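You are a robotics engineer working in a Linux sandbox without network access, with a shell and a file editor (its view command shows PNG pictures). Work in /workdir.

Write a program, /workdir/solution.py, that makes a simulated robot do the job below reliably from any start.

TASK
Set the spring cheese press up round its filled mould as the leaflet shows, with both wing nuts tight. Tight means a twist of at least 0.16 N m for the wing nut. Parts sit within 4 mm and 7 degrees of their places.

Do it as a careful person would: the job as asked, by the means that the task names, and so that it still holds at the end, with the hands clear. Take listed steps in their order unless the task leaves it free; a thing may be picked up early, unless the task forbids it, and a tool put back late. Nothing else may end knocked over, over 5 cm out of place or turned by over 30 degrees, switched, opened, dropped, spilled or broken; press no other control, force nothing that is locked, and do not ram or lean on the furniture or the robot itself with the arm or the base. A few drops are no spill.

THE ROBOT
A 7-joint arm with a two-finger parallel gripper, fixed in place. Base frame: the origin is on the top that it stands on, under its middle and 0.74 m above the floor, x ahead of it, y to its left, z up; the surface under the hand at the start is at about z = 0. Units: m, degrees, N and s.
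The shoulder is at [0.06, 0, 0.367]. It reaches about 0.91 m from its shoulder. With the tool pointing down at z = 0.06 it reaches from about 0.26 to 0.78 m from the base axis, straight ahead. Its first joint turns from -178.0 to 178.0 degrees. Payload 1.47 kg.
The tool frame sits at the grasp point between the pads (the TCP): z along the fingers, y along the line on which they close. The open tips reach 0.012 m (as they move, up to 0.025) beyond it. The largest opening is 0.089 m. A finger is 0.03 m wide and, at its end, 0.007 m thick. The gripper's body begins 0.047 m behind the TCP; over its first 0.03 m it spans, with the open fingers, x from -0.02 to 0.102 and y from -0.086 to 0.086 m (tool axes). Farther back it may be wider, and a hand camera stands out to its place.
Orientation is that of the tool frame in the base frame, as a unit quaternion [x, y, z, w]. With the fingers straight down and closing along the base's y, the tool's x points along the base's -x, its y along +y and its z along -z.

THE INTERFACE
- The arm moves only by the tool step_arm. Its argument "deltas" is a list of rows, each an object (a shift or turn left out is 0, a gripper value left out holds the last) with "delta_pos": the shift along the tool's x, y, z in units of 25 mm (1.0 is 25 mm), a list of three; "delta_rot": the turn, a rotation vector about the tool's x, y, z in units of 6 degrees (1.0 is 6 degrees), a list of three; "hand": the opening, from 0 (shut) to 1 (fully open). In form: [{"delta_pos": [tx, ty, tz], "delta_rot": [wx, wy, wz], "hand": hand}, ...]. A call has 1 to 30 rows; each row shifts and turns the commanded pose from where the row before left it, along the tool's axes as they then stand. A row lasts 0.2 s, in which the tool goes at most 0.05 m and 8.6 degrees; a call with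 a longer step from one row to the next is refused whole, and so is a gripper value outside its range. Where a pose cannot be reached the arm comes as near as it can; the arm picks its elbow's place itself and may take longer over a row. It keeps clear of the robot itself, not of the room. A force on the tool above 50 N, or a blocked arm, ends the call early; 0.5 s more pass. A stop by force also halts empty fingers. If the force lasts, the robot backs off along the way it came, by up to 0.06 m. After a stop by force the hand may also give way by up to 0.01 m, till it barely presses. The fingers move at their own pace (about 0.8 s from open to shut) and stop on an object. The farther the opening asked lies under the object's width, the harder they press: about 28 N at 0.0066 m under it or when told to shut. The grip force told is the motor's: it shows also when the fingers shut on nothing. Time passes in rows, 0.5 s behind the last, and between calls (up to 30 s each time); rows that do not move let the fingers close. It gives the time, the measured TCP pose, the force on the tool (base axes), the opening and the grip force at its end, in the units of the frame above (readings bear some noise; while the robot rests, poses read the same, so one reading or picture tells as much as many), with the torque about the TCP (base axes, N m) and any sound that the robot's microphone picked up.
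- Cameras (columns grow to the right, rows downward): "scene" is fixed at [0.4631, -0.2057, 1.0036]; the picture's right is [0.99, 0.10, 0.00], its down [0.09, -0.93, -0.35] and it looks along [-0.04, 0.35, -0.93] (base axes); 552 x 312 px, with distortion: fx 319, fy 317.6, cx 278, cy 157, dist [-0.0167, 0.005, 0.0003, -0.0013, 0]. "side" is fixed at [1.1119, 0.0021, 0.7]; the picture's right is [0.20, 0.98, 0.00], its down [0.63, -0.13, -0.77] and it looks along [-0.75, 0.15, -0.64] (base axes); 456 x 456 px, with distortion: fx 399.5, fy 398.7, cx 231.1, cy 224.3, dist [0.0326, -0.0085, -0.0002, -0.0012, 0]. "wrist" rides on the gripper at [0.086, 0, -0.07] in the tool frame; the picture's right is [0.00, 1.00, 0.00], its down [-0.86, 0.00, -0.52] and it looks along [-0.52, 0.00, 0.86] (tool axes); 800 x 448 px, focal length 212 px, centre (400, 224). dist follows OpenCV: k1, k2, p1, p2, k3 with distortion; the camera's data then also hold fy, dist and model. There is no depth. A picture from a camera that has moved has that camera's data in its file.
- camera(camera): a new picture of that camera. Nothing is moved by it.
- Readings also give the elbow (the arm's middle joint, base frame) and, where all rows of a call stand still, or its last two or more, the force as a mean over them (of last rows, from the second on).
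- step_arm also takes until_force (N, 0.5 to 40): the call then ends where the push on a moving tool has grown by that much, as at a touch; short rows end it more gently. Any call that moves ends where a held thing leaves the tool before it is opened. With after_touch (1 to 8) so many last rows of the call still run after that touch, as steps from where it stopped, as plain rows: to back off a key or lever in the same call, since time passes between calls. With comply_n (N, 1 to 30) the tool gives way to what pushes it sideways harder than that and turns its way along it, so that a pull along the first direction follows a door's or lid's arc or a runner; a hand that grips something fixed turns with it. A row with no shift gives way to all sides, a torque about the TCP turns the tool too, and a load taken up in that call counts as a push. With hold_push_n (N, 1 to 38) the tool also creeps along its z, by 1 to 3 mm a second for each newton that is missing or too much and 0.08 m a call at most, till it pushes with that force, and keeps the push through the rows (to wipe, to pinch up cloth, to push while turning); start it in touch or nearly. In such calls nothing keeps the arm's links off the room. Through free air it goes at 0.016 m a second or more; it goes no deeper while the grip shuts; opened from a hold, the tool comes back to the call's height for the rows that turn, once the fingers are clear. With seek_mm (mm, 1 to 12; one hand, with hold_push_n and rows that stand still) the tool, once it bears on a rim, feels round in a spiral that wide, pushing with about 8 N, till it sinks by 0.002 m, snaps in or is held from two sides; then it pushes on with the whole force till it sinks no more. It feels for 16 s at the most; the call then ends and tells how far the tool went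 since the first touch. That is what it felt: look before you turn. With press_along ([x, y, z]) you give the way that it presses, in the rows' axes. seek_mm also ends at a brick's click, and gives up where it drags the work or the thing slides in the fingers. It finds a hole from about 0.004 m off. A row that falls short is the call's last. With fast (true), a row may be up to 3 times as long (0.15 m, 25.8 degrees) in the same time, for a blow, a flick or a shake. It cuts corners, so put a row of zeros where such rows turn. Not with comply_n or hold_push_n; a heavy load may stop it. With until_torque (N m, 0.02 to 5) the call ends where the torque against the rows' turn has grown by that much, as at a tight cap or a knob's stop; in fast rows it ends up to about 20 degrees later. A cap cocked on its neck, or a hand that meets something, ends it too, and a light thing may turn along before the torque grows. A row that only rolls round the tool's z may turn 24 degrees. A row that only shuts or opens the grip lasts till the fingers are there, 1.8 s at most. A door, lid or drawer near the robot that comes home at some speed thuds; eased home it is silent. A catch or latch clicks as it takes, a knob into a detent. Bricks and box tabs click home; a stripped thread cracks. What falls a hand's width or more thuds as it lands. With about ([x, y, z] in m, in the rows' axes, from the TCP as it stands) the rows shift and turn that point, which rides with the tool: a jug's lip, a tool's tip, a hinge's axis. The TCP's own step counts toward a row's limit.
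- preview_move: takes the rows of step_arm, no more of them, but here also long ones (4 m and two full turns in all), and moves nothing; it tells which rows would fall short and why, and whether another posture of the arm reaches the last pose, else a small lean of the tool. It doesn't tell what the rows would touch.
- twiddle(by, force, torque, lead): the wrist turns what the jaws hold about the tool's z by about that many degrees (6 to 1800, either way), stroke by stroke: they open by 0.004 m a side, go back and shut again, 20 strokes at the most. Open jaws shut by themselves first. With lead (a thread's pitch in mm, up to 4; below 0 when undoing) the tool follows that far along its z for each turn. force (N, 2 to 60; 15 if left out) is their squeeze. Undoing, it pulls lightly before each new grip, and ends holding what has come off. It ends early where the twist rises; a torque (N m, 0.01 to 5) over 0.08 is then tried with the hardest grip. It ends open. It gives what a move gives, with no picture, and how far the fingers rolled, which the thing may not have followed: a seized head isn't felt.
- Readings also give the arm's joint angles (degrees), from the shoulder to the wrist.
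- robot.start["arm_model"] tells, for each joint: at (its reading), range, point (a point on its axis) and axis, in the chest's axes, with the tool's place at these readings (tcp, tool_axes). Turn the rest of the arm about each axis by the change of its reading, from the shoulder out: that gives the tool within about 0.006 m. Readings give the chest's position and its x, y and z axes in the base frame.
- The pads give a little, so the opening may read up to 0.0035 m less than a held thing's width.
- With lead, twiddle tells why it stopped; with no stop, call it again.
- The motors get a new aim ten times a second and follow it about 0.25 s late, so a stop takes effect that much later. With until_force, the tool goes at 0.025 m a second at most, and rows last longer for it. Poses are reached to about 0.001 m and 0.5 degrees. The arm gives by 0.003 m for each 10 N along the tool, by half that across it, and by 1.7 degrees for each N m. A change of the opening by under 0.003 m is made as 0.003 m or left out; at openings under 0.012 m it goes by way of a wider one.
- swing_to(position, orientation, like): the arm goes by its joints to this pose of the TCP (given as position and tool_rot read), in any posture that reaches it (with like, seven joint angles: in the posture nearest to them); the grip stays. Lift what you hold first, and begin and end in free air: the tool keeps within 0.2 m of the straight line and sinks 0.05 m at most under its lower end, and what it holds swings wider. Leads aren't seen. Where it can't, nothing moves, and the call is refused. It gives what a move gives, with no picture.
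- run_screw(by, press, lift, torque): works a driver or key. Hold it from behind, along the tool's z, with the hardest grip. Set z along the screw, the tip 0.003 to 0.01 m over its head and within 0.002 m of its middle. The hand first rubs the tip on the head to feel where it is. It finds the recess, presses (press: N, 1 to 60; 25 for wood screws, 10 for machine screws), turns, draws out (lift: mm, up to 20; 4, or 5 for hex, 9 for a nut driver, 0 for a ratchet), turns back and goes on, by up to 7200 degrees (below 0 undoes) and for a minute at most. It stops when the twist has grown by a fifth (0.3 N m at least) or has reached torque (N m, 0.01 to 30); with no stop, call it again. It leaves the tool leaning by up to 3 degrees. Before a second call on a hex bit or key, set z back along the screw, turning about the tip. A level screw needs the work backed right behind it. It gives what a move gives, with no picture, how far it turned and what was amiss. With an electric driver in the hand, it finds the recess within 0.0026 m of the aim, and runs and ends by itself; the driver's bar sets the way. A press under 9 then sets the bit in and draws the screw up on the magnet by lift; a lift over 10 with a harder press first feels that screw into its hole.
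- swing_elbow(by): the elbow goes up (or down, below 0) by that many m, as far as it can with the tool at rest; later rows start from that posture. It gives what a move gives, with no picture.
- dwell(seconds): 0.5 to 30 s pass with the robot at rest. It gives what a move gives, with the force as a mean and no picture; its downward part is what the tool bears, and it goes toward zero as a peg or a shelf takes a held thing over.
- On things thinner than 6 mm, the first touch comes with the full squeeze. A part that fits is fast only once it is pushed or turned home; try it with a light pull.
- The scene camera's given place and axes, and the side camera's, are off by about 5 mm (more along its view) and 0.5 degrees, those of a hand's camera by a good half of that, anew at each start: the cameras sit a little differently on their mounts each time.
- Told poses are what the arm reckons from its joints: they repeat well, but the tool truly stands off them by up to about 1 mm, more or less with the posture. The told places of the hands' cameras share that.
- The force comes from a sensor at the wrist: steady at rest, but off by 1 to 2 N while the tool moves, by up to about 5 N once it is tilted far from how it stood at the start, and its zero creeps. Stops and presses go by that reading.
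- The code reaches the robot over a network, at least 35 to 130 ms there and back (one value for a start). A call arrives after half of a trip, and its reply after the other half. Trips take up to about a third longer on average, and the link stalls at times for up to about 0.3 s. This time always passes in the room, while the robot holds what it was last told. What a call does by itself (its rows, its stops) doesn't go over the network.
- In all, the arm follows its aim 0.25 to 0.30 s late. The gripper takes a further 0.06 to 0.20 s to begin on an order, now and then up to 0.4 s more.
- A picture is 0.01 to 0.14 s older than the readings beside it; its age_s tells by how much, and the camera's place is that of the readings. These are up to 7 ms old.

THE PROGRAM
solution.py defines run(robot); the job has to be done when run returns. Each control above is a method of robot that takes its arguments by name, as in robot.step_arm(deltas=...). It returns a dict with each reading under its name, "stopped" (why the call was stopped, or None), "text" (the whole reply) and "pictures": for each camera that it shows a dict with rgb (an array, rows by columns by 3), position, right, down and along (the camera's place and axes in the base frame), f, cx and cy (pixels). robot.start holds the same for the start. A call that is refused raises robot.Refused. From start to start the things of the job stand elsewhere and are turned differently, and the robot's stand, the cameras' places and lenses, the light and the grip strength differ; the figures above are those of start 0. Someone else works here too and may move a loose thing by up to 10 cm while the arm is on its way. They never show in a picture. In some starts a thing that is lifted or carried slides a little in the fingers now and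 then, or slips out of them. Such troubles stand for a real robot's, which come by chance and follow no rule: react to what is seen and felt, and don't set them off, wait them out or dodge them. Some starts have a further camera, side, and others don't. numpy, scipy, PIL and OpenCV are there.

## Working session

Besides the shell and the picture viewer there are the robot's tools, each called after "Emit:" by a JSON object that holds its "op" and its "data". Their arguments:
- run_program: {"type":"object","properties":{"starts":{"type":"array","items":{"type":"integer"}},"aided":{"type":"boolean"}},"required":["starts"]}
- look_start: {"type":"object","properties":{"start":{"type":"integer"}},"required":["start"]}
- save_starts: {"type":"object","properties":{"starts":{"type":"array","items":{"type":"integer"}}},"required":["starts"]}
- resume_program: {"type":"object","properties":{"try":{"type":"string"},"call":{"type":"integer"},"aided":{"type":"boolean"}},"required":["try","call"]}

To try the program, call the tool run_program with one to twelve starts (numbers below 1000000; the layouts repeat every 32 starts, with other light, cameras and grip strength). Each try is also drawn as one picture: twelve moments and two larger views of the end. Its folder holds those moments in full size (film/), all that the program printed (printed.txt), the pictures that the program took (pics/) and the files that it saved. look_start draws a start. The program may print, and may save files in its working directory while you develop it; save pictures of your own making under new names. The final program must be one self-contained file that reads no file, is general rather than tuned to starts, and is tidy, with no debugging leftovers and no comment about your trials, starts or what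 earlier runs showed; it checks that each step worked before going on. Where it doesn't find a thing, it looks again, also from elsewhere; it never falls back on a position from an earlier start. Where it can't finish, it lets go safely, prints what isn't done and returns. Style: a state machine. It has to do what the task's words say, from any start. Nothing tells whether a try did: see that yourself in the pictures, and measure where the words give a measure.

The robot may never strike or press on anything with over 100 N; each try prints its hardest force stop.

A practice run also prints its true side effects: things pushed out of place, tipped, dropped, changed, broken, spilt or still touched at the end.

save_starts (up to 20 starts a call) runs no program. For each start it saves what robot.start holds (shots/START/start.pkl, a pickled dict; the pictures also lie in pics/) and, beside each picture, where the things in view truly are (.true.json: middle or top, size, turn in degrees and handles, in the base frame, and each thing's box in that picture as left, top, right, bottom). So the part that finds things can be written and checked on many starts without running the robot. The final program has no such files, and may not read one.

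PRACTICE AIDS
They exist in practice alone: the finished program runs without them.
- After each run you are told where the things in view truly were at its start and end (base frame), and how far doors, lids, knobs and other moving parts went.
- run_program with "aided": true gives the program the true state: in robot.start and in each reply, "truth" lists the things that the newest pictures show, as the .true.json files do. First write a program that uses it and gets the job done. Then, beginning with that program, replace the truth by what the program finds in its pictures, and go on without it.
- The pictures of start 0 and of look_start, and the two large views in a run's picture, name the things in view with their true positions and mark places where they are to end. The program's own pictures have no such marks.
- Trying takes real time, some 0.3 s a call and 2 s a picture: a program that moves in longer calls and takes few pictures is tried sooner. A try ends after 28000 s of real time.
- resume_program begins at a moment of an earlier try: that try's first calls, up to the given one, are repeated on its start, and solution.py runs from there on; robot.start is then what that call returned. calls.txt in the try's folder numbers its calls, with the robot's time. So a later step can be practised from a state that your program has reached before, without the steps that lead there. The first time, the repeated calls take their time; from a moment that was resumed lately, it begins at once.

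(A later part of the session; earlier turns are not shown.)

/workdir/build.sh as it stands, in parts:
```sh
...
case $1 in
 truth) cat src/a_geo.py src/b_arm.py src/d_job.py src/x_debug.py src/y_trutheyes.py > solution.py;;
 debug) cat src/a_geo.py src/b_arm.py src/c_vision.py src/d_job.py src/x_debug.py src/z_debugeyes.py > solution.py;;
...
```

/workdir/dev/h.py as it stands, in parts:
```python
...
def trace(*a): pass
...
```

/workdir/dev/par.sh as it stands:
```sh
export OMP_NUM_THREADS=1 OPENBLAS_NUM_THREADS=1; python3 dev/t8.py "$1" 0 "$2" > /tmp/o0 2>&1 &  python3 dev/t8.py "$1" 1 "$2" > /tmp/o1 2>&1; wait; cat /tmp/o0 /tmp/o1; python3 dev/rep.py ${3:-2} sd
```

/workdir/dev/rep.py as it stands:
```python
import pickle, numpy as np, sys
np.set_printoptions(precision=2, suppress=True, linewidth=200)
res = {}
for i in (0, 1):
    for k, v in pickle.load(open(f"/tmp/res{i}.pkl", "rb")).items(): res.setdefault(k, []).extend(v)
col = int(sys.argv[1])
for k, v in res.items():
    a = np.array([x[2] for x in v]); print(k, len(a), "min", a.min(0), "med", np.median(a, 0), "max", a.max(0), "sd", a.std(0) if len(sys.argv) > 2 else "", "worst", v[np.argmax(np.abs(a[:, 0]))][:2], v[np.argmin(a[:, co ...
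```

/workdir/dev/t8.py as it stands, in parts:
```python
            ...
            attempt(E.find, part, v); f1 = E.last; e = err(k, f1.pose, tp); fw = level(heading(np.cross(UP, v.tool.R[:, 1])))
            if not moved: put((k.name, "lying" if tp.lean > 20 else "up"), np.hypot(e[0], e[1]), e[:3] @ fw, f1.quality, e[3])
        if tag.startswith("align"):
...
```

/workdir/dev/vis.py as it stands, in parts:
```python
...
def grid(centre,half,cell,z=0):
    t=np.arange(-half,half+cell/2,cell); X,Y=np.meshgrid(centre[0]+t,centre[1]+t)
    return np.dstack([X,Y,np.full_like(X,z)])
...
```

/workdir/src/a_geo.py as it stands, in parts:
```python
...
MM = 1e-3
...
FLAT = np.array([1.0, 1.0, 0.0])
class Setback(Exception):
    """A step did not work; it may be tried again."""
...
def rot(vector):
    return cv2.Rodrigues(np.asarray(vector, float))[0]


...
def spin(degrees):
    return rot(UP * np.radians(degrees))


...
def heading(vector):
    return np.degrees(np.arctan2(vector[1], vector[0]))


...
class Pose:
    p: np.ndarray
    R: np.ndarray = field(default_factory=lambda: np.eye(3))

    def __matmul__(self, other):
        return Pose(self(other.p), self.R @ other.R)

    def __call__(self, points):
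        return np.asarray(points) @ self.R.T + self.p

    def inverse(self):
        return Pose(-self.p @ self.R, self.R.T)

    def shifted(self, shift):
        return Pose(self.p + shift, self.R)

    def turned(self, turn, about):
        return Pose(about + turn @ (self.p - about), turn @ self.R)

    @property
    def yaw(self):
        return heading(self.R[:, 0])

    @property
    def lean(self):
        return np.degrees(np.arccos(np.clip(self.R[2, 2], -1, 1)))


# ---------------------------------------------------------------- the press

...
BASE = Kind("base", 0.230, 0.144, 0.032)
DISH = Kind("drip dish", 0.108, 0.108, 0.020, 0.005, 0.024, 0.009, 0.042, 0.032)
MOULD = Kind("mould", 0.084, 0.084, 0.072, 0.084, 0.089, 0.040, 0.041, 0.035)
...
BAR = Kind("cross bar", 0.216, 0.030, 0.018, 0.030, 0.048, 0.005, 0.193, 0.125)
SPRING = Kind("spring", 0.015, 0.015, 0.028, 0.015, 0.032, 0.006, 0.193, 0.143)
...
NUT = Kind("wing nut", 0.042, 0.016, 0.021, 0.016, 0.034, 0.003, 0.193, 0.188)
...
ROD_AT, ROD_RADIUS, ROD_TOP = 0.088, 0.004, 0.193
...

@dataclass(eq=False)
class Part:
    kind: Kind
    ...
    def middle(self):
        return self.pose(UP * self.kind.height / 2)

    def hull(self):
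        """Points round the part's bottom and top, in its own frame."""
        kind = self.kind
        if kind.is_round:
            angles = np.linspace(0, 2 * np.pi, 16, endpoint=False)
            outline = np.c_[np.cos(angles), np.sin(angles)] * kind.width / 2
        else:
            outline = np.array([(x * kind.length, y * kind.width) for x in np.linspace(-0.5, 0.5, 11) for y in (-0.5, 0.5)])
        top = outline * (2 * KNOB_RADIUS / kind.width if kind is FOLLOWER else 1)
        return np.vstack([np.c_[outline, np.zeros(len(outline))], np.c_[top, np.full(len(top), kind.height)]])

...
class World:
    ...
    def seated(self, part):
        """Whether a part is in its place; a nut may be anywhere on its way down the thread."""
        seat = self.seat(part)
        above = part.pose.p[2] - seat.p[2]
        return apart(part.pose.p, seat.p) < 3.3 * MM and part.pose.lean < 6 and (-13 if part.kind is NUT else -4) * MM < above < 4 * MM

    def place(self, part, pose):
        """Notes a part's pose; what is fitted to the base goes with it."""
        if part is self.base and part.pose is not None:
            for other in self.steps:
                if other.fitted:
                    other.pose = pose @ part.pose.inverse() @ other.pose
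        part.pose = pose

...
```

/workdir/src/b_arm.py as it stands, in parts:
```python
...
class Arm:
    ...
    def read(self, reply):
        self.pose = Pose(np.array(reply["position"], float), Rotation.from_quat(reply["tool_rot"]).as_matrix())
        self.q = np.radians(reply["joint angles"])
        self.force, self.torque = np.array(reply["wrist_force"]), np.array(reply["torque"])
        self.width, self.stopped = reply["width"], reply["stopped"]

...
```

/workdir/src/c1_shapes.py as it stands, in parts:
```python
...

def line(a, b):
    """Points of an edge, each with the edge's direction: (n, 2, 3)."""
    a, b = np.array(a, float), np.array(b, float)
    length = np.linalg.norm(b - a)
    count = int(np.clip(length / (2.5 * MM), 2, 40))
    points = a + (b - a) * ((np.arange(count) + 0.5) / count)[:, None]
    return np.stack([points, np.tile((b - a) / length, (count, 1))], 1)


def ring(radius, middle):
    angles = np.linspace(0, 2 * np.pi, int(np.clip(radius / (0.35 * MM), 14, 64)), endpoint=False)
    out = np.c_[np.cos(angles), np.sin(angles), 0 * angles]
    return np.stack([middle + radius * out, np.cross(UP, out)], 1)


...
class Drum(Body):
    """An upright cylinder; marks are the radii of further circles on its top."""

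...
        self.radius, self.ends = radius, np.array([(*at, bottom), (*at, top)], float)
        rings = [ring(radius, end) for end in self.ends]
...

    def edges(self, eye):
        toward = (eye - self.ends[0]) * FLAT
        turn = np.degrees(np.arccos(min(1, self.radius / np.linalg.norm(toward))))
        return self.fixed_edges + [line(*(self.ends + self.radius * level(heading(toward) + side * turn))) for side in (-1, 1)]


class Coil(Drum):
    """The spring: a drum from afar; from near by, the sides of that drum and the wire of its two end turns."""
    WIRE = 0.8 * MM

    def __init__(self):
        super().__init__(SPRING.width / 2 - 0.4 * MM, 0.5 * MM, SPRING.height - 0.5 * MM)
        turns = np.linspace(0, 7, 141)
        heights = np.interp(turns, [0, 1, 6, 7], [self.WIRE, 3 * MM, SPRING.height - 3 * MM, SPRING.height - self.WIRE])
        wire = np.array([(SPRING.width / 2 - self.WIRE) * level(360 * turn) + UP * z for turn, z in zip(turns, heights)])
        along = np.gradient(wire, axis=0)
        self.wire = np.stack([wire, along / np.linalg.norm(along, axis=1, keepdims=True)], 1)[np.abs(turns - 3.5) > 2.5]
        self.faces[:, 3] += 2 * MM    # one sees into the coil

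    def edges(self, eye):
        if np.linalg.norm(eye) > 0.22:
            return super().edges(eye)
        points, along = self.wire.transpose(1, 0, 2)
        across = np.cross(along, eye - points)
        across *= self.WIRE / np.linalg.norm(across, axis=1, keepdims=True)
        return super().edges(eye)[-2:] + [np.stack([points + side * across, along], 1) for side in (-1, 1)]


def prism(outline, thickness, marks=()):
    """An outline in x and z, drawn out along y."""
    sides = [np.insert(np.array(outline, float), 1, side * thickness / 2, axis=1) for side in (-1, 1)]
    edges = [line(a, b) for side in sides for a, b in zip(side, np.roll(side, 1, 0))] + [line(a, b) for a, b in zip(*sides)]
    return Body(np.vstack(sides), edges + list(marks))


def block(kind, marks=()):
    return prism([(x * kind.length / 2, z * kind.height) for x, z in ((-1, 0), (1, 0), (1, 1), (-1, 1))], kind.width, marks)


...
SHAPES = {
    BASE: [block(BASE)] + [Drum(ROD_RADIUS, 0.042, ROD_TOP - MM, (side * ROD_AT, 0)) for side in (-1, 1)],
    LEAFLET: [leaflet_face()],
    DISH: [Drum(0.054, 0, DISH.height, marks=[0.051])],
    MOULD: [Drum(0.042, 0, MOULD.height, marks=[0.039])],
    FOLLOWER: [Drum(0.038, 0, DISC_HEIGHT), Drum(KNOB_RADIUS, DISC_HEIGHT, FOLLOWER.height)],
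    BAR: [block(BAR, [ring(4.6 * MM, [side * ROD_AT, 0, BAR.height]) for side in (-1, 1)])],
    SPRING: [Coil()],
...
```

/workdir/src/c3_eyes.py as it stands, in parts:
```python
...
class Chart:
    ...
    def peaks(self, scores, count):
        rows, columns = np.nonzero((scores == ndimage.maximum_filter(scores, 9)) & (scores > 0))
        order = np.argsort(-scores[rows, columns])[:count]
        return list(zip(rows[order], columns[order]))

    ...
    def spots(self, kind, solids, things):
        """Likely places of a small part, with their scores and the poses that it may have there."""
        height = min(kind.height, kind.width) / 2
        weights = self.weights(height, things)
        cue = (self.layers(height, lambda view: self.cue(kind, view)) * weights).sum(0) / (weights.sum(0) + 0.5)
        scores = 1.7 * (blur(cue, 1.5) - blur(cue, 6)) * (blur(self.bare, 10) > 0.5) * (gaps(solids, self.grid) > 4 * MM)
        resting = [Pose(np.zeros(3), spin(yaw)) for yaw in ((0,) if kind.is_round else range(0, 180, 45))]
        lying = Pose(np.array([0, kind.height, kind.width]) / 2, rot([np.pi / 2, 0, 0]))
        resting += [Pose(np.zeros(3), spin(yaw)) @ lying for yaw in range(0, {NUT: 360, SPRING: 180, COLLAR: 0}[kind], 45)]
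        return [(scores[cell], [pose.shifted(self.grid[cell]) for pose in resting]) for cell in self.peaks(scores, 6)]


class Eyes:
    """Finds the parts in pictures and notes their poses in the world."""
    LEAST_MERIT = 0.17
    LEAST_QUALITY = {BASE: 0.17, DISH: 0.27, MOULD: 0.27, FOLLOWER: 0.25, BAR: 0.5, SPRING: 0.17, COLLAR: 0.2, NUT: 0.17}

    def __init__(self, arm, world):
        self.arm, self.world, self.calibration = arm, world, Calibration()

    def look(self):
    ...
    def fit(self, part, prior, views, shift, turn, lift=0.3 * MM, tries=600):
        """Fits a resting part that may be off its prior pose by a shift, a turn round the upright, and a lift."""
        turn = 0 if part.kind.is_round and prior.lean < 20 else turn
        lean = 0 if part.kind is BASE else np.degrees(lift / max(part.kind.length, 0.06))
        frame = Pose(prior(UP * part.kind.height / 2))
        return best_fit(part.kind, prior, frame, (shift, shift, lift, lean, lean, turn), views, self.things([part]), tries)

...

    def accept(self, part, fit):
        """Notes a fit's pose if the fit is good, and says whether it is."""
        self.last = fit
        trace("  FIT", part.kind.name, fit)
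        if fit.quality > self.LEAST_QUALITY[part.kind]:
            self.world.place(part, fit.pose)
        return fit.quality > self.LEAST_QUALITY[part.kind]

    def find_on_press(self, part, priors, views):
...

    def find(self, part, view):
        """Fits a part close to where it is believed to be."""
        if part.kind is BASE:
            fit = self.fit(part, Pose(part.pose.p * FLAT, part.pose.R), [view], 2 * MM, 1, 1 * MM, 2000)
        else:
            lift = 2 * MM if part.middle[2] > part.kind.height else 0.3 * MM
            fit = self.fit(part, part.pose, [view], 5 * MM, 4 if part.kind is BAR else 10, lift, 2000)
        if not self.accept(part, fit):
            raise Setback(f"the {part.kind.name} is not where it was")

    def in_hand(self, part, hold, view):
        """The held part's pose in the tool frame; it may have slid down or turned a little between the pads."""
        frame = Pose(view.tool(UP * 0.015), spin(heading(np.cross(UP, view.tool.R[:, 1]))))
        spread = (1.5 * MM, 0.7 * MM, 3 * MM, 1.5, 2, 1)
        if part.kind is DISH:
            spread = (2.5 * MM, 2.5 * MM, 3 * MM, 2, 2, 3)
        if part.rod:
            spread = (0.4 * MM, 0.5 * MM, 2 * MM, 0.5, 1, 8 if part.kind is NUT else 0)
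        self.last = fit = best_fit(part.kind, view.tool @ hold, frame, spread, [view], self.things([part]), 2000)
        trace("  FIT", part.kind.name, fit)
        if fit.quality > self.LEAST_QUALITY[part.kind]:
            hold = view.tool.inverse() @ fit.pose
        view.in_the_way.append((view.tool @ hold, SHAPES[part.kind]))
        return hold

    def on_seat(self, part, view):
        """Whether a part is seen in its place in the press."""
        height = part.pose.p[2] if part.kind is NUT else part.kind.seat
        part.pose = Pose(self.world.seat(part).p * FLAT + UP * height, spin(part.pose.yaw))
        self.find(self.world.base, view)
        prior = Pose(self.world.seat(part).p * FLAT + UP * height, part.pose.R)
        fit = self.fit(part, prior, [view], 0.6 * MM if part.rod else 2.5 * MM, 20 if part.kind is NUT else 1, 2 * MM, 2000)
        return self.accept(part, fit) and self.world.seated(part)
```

View /tmp/sheet.png

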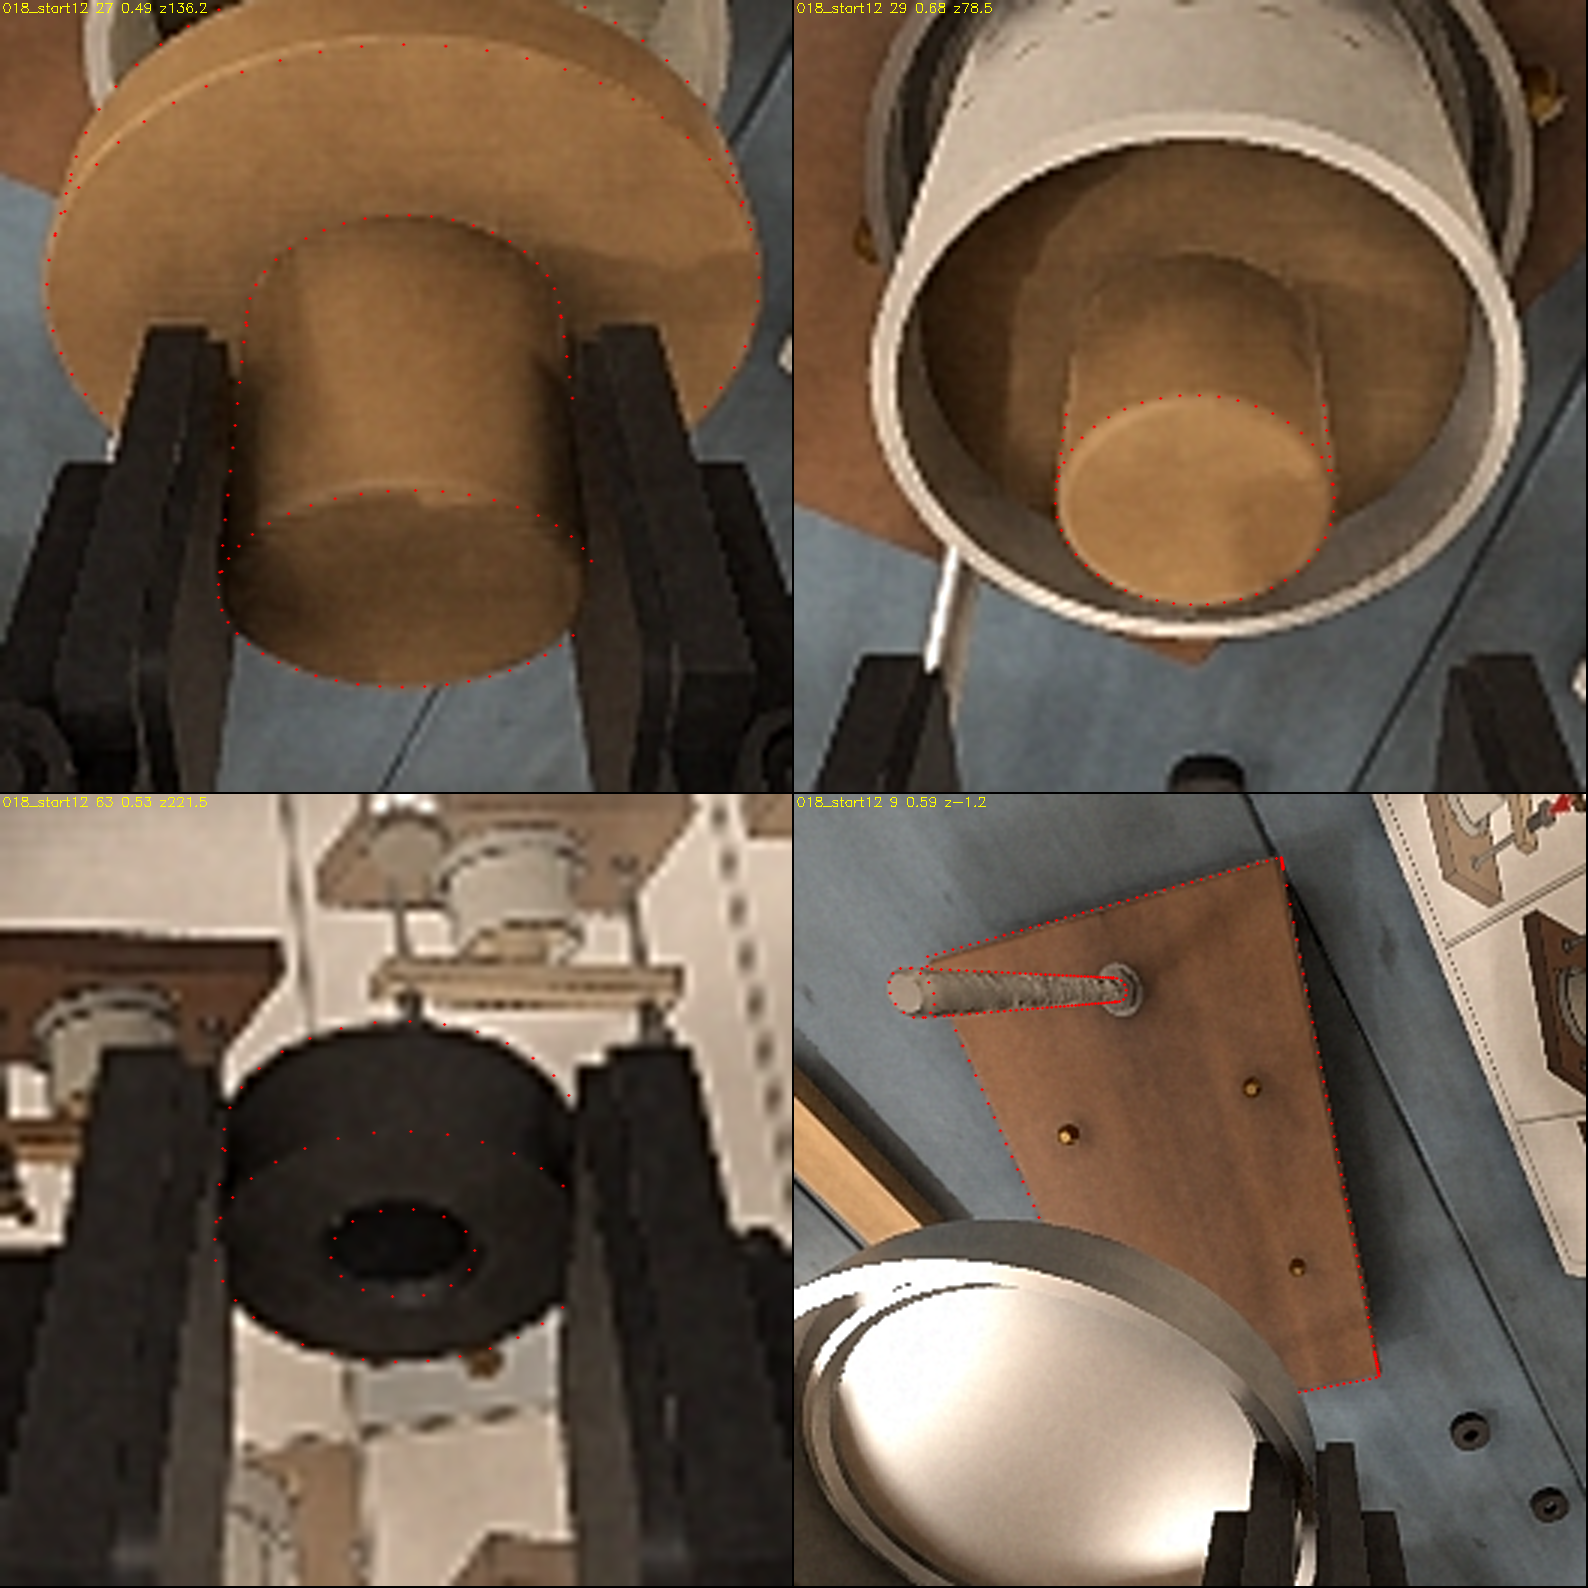

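```bash
cd /workdir; python3 - <<'EOF'
s = open("src/c1_shapes.py").read()
s = s.replace('''    """An upright cylinder; marks are the radii of further circles on its top."""

    def __init__(self, radius, bottom, top, at=(0, 0), marks=()):
        self.radius, self.ends = radius, np.array([(*at, bottom), (*at, top)], float)
        rings = [ring(radius, end) for end in self.ends]
        super().__init__(np.vstack(rings)[::2, 0], rings + [ring(mark, self.ends[1]) for mark in marks])
''', '''    """An upright cylinder with slightly rounded rims; marks are the radii of further circles on its top."""

    def __init__(self, radius, bottom, top, at=(0, 0), marks=()):
        self.radius, self.ends = radius, np.array([(*at, bottom + ROUNDING), (*at, top - ROUNDING)], float)
        rings = [ring(radius - ROUNDING, end) for end in self.ends]
        super().__init__(np.vstack(rings)[::2, 0], rings + [ring(mark, self.ends[1]) for mark in marks])
''')
s = s.replace('''def line(a, b):''', '''ROUNDING = 0.2 * MM       # what a rounded corner takes off an outline


def line(a, b):''')
s = s.replace('''class Coil(Drum):''', '''class Cup(Drum):
    """A drum with a wall 3 mm thick and an open top."""

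    def __init__(self, kind):
        self.inner = kind.width / 2 - 3 * MM
        super().__init__(kind.width / 2, 0, kind.height, marks=[self.inner])

    def hides(self, points, eye):
        at_rim = points + (eye - points) * (self.ends[1, 2] - points[:, 2:]) / (eye[2] - points[:, 2:])
        in_sight = np.maximum(np.hypot(*points.T[:2]), np.hypot(*at_rim.T[:2])) < self.inner
        return super().hides(points, eye) & ~in_sight


class Coil(Drum):''')
s = s.replace("super().__init__(SPRING.width / 2 - 0.4 * MM, 0.5 * MM, SPRING.height - 0.5 * MM)", "super().__init__(SPRING.width / 2 - 0.3 * MM, 0.3 * MM, SPRING.height - 0.3 * MM)")
s = s.replace("DISH: [Drum(0.054, 0, DISH.height, marks=[0.051])]", "DISH: [Cup(DISH)]").replace("MOULD: [Drum(0.042, 0, MOULD.height, marks=[0.039])]", "MOULD: [Cup(MOULD)]")
s = s.replace('''def block(kind, marks=()):
    return prism([(x * kind.length / 2, z * kind.height) for x, z in ((-1, 0), (1, 0), (1, 1), (-1, 1))], kind.width, marks)
''', '''def block(kind, rounding, marks=()):
    corners = [(x * (kind.length / 2 - rounding), z * (kind.height - rounding)) for x, z in ((-1, 0), (1, 0), (1, 1), (-1, 1))]
    return prism(corners, kind.width - 2 * rounding, marks)
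''')
s = s.replace("block(BASE)", "block(BASE, 2 * ROUNDING)").replace("block(BAR, [", "block(BAR, ROUNDING / 2, [").replace("0.042, ROD_TOP - MM,", "0.042, ROD_TOP - 0.5 * MM,")
open("src/c1_shapes.py", "w").write(s)

s = open("src/a_geo.py").read()
s = s.replace('''    def hull(self):''', '''    @property
    def on_table(self):
        return self.middle[2] < max(self.kind.height, 0.02)

    def at_rest(self):
        """The nearest pose in which the part rests on the table."""
        yaw = self.pose.yaw if self.pose.lean < 45 else heading(self.pose.R[:, 2]) + 90
        return resting(self.kind, self.middle, yaw, lying=self.pose.lean >= 45)

    def hull(self):''')
s = s.replace('''@dataclass(eq=False)
class Part:''', '''def resting(kind, spot, yaw, lying=False):
    """The pose of a part that stands or lies on the table with its middle over a spot."""
    pose = Pose(spot * FLAT, spin(yaw))
    return pose @ Pose(np.array([0, kind.height, kind.width]) / 2, rot([np.pi / 2, 0, 0])) if lying else pose


def ways_to_rest(kind, spot):
    """Poses that a small part may have at a spot, in steps of 45 degrees."""
    standing = range(0, 45 if kind.is_round else 180, 45)
    lying = range(0, {NUT: 360, SPRING: 180}.get(kind, 0), 45)
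    return [resting(kind, spot, yaw) for yaw in standing] + [resting(kind, spot, yaw, lying=True) for yaw in lying]


@dataclass(eq=False)
class Part:''')
open("src/a_geo.py", "w").write(s)

s = open("src/c3_eyes.py").read()
a, b = s.index("        resting = [Pose(np.zeros(3), spin(yaw))"), s.index("class Eyes")
s = s[:a] + "        return [(scores[cell], ways_to_rest(kind, self.grid[cell])) for cell in self.peaks(scores, 6)]\n\n\n" + s[b:]
a, b = s.index("    def find(self"), s.index("    def in_hand")
s = s[:a] + '''    def find(self, part, view):
        """Fits a part close to where it is believed to be; a small one may have tipped over."""
        kind = part.kind
        shift, turn = {BASE: (2 * MM, 1), BAR: (5 * MM, 4)}.get(kind, (5 * MM, 10))
        if part.on_table:
            fit = self.fit(part, part.at_rest(), [view], shift, turn, tries=2000)
            if part.rod and fit.quality < 0.45:
                others = [self.fit(part, prior, [view], shift, 15) for prior in ways_to_rest(kind, part.middle)]
                fit = max([fit] + [other for other in others if other.quality > 1.25 * fit.quality], key=lambda fit: fit.quality)
        else:
            fit = self.fit(part, part.pose, [view], shift, turn, 2 * MM, 2000)
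        if not self.accept(part, fit):
            raise Setback(f"the {kind.name} is not where it was")

''' + s[b:]
s = s.replace('''    def accept(self, part, fit):
        """Notes a fit's pose if the fit is good, and says whether it is."""
        self.last = fit
        trace("  FIT", part.kind.name, fit)
        if fit.quality > self.LEAST_QUALITY[part.kind]:
            self.world.place(part, fit.pose)
        return fit.quality > self.LEAST_QUALITY[part.kind]
''', '''    def accept(self, part, fit, least=None):
        """Notes a fit's pose if the fit is good, and says whether it is."""
        self.last = fit
        trace("  FIT", part.kind.name, fit)
        good = fit.quality > (least or self.LEAST_QUALITY[part.kind])
        if good:
            self.world.place(part, fit.pose)
        return good
''')
s = s.replace("return self.accept(part, fit) and self.world.seated(part)", "return self.accept(part, fit, 0.27 if part.rod else 0.4) and self.world.seated(part)")
s = s.replace("lean = 0 if part.kind is BASE else np.degrees", "lean = np.degrees")
open("src/c3_eyes.py", "w").write(s)
s = open("dev/t8.py").read()
s = s.replace("f1.quality, e[3])", "f1.quality, e[3], e[4])")
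open("dev/t8.py", "w").write(s)
s = open("dev/rep.py").read()
s = s.replace('''print(k, len(a), "min", a.min(0), "med", np.median(a, 0), "max", a.max(0), "sd", a.std(0) if len(sys.argv) > 2 else "", "worst", v[np.argmax(np.abs(a[:, 0]))][:2], v[np.argmin(a[:, col])][:2], v[np.argmax(a[:, col])][:2])''', '''print(*k, len(a), " | ".join(f"{lo:.2f} {m:.2f} {hi:.2f}".replace(".00", "") for lo, m, hi in zip(a.min(0), np.median(a, 0), a.max(0)) if lo or hi), *v[np.argmax(np.abs(a[:, 0]))][:2])''')
open("dev/rep.py", "w").write(s)
EOF
time bash dev/par.sh "pick,stand_up,relocate,align,check_fit,run_down" "pass" 2
```

```text
drip dish up 27 0.06 0.85 2.06 | -1.16 0.10 2.06 | 0.42 0.61 0.74 | 0.01 0.06 0.14 018_start3 7
drip dish rel 22 -1.21 0.12 1.12 | -1.99 0.16 1.14 | -1.34 -0.16 1.06 | 0.45 0.53 0.62 | 0.37 0.54 0.64 | -0.93 0.08 0.41 016_start10 9
drip dish check_fit 11 0.05 0.77 1.30 | -0.27 0.28 0.79 | 0.53 0.73 0.77 | 1 1 1 | 0.07 1.36 2.18 | -0.27 0.28 0.79 | 0.12 0.40 0.82 018_start3 11
mould empty seat 11 0.26 0.30 0.40 016_start1 11
mould up 23 0.37 1.27 2.19 | -1.33 0.36 2.19 | 0.62 0.75 0.81 | 0.02 0.08 0.16 018_start3 12
mould rel 20 -0.82 0.18 1.35 | -1.07 0.14 1.22 | -1.10 0.40 1.29 | 0.58 0.68 0.74 | 0.33 0.55 0.74 | -0.37 0.21 0.50 018_start3 14
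mould check_fit 10 0.24 0.66 0.91 | 0.03 0.81 1.67 | 0.56 0.73 0.75 | 1 1 1 | 0.23 0.91 1.57 | 0.03 0.81 1.67 | 0.16 0.26 0.73 018_start21 16
follower empty seat 10 0.12 0.17 0.20 016_start1 16
follower up 22 0.15 1.19 2.03 | -0.67 0.98 2.03 | 0.48 0.58 0.73 | 0.01 0.08 0.16 018_start21 18
follower rel 20 -0.94 -0.24 1.19 | -1.31 -0.03 1.20 | -1.73 -0.41 0.47 | 0.41 0.49 0.62 | 0.51 0.58 0.68 | 0.55 1.08 2.62 016_start6 19
follower check_fit 10 0.17 0.71 1.39 | -2.66 -1.44 0.44 | 0.52 0.60 0.65 | 1 1 1 | 0.44 1.07 2.51 | -2.66 -1.42 0.44 | 0.35 1.12 2.57 018_start21 21
cross bar empty seat 10 0.02 0.11 0.18 016_start1 21
cross bar up 22 0.44 0.96 1.57 | -0.94 0.33 1.55 | 0.72 0.82 0.86 | -0.35 0 0.40 | 0 0.03 0.06 018_start3 22
cross bar rel 20 -1.25 -0.29 0.63 | -1.18 -0.37 0.47 | -0.74 -0.11 0.85 | 0.67 0.73 0.76 | 0.51 0.66 0.72 | 0.13 0.29 0.59 | -0.64 0.14 0.66 016_start10 25
cross bar check_fit 10 0.13 0.38 1.05 | -0.02 0.42 0.77 | 0.66 0.73 0.75 | 1 1 1 | 0.18 0.41 1 | -0.02 0.42 0.77 | 0.06 0.34 0.43 | -0.26 0.07 0.20 018_start2 26
spring empty seat 20 0.07 0.13 0.26 016_start1 26
spring up 42 0.07 1.06 2.77 | -2.70 0.04 2.16 | 0.33 0.48 0.61 | 0.01 0.09 0.27 018_start2 33
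spring rel 40 -2.27 -0.22 2.71 | -1.30 0.14 1.29 | -1.82 0.10 3.18 | 0.36 0.48 0.52 | 0.41 0.55 0.63 | -0.68 0.46 2.28 018_start8 35
spring check_fit 20 0.20 0.78 1.55 | -2.07 0.67 2.40 | 0.34 0.49 0.53 | 1 1 1 | 0.18 0.78 1.34 | -2.07 0.66 2.40 | 0.30 1.57 3.29 018_start3 36
collar empty seat 20 0.01 0.05 0.13 016_start1 36
collar up 40 0.21 0.82 1.94 | -0.50 0.53 1.93 | 0.59 0.69 0.73 | 0.02 0.05 0.10 018_start3 37
collar rel 40 -2.62 -0.31 1.58 | -1.40 -0.16 1.10 | -2.21 -0.31 1.30 | 0.31 0.48 0.62 | 0.43 0.53 0.64 | -0.30 1.06 2.08 018_start21 40
collar check_fit 20 0.34 0.79 1.40 | -0.79 1 1.55 | 0.46 0.60 0.67 | 1 1 1 | 0.11 0.51 1.55 | -1.32 0.47 1.05 | 0.23 0.90 1.75 016_start6 46
wing nut empty seat 20 0 0 0.09 016_start1 46
wing nut lying 63 0.07 1.01 2.70 | -1.78 0.23 1.40 | 0.34 0.52 0.62 | -7.73 0.35 6.41 | 0.02 0.60 7.73 018_start3 49
wing nut up 60 0.17 1.24 2.63 | -1.58 0.48 2.30 | 0.34 0.60 0.71 | -0.94 -0.17 0.72 | 0 0.03 0.11 018_start3 54
wing nut rel 40 -2.52 -0.52 1.93 | -1.12 0.21 1.49 | -3.43 -1.24 1.41 | 0.31 0.52 0.64 | 0.39 0.54 0.64 | -0.95 0.21 0.54 | -21.05 0.06 1.04 018_start7 61
wing nut check_fit 20 0.17 0.73 1.41 | -1.70 0 0.60 | 0.48 0.61 0.67 | 1 1 1 | 0.07 0.51 0.94 | -2.19 -0.52 0.10 | 0.09 0.46 1.94 | -0.74 -0.17 0.64 018_start7 54
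wing nut run_down 60 0.10 0.61 2.01 | -1.87 -0.38 0.58 | 0.53 0.63 0.70 | 1 1 1 | 0.07 0.53 1.32 | -6.37 -3.24 -0.18 | 0.03 0.61 1.56 | -1.41 -0.30 0.97 016_start10 66
real	1m6.205s
user	2m7.909s
sys	0m2.430s
```

```bash
cd /workdir && ls -la . src dev && cat build.sh && wc -l src/*.py
```

```text
.:
total 88
drwxr-xr-x  9 agent agent  4096 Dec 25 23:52 .
drwxr-xr-x 22 root  root   4096 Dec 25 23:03 ..
drwxr-xr-x  2 agent agent  4096 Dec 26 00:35 __pycache__
-rwxr-xr-x  1 agent agent   292 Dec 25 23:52 build.sh
drwxr-xr-x  2 agent agent  4096 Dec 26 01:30 dev
drwxr-xr-x  2 agent agent  4096 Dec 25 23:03 pics
drwxr-xr-x 44 agent agent  4096 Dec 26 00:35 runs
drwxr-xr-x 34 agent agent  4096 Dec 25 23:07 shots
-rw-r--r--  1 agent agent 47184 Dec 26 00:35 solution.py
drwxr-xr-x  2 agent agent  4096 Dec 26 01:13 src
drwxr-xr-x  3 agent agent  4096 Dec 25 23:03 start0

dev:
total 14744
drwxr-xr-x 2 agent agent    4096 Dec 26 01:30 .
drwxr-xr-x 9 agent agent    4096 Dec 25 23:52 ..
-rw-r--r-- 1 agent agent    1354 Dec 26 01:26 coil2.py
-rw-r--r-- 1 agent agent    1849 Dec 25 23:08 common.py
-rw-r--r-- 1 agent agent    6179 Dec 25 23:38 core.py
-rw-r--r-- 1 agent agent     569 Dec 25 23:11 crop.py
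-rw-r--r-- 1 agent agent    2604 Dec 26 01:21 h.py
-rw-r--r-- 1 agent agent     710 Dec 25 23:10 kin.py
-rw-r--r-- 1 agent agent    1000 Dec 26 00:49 layouts.py
-rw-r--r-- 1 agent agent    1203 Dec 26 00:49 mc.py
-rw-r--r-- 1 agent agent     192 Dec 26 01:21 mount_016_start1.npy
-rw-r--r-- 1 agent agent     192 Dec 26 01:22 mount_016_start10.npy
-rw-r--r-- 1 agent agent     192 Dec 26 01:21 mount_016_start6.npy
-rw-r--r-- 1 agent agent     192 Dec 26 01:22 mount_018_start12.npy
-rw-r--r-- 1 agent agent     192 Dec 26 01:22 mount_018_start2.npy
-rw-r--r-- 1 agent agent     192 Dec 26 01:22 mount_018_start21.npy
-rw-r--r-- 1 agent agent     192 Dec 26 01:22 mount_018_start3.npy
-rw-r--r-- 1 agent agent     192 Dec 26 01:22 mount_018_start5.npy
-rw-r--r-- 1 agent agent     192 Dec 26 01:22 mount_018_start7.npy
-rw-r--r-- 1 agent agent     192 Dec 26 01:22 mount_018_start8.npy
-rw-r--r-- 1 agent agent     192 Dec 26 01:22 mount_018_start9.npy
-rw-r--r-- 1 agent agent    1082 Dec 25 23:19 mounts.pkl
-rw-r--r-- 1 agent agent     655 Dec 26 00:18 moved.py
-rw-r--r-- 1 agent agent     200 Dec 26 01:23 par.sh
-rw-r--r-- 1 agent agent     492 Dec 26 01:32 rep.py
-rw-r--r-- 1 agent agent 5843759 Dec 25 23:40 s0.png
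-rw-r--r-- 1 agent agent 3158635 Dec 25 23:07 s1.png
-rw-r--r-- 1 agent agent    1069 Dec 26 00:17 sheet.py
-rw-r--r-- 1 agent agent     598 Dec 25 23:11 show.py
-rw-r--r-- 1 agent agent    1343 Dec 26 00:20 survclear.py
-rw-r--r-- 1 agent agent    1483 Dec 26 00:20 survclear2.py
-rw-r--r-- 1 agent agent    1107 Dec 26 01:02 t1.py
-rw-r--r-- 1 agent agent    1045 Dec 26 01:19 t10.py
-rw-r--r-- 1 agent agent    1901 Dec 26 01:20 t11.py
-rw-r--r-- 1 agent agent     216 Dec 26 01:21 t12.py
-rw-r--r-- 1 agent agent    1139 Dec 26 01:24 t13.py
-rw-r--r-- 1 agent agent     920 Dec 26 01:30 t14.py
-rw-r--r-- 1 agent agent     718 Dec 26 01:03 t2.py
-rw-r--r-- 1 agent agent    1187 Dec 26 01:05 t3.py
-rw-r--r-- 1 agent agent    1476 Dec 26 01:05 t4.py
-rw-r--r-- 1 agent agent    1401 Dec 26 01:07 t5.py
-rw-r--r-- 1 agent agent     397 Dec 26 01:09 t6.py
-rw-r--r-- 1 agent agent    1244 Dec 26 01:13 t7.py
-rw-r--r-- 1 agent agent    3495 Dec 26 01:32 t8.py
-rw-r--r-- 1 agent agent     649 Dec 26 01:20 t9.py
-rw-r--r-- 1 agent agent     792 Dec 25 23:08 truth.py
-rw-r--r-- 1 agent agent 1538383 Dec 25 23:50 v.png
-rw-r--r-- 1 agent agent 2557203 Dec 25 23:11 v2.png
-rw-r--r-- 1 agent agent 1797792 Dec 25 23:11 v3.png
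-rw-r--r-- 1 agent agent    5393 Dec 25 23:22 vis.py

src:
total 100
drwxr-xr-x 2 agent agent  4096 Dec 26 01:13 .
drwxr-xr-x 9 agent agent  4096 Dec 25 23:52 ..
-rw-r--r-- 1 agent agent 14817 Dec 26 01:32 a_geo.py
-rw-r--r-- 1 agent agent 11355 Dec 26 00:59 b_arm.py
-rw-r--r-- 1 agent agent  7302 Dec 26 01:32 c1_shapes.py
-rw-r--r-- 1 agent agent 10175 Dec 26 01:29 c2_view.py
-rw-r--r-- 1 agent agent 12805 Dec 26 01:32 c3_eyes.py
-rw-r--r-- 1 agent agent 17780 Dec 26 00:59 d_job.py
-rw-r--r-- 1 agent agent  2603 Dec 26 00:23 x_debug.py
-rw-r--r-- 1 agent agent  2673 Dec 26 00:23 y_trutheyes.py
#!/bin/bash
cd /workdir
case $1 in
 truth) cat src/a_geo.py src/b_arm.py src/d_job.py src/x_debug.py src/y_trutheyes.py > solution.py;;
 debug) cat src/a_geo.py src/b_arm.py src/c_vision.py src/d_job.py src/x_debug.py src/z_debugeyes.py > solution.py;;
esac
python3 -m py_compile solution.py
  363 src/a_geo.py
  218 src/b_arm.py
  155 src/c1_shapes.py
  205 src/c2_view.py
  226 src/c3_eyes.py
  380 src/d_job.py
   42 src/x_debug.py
   42 src/y_trutheyes.py
 1631 total
```

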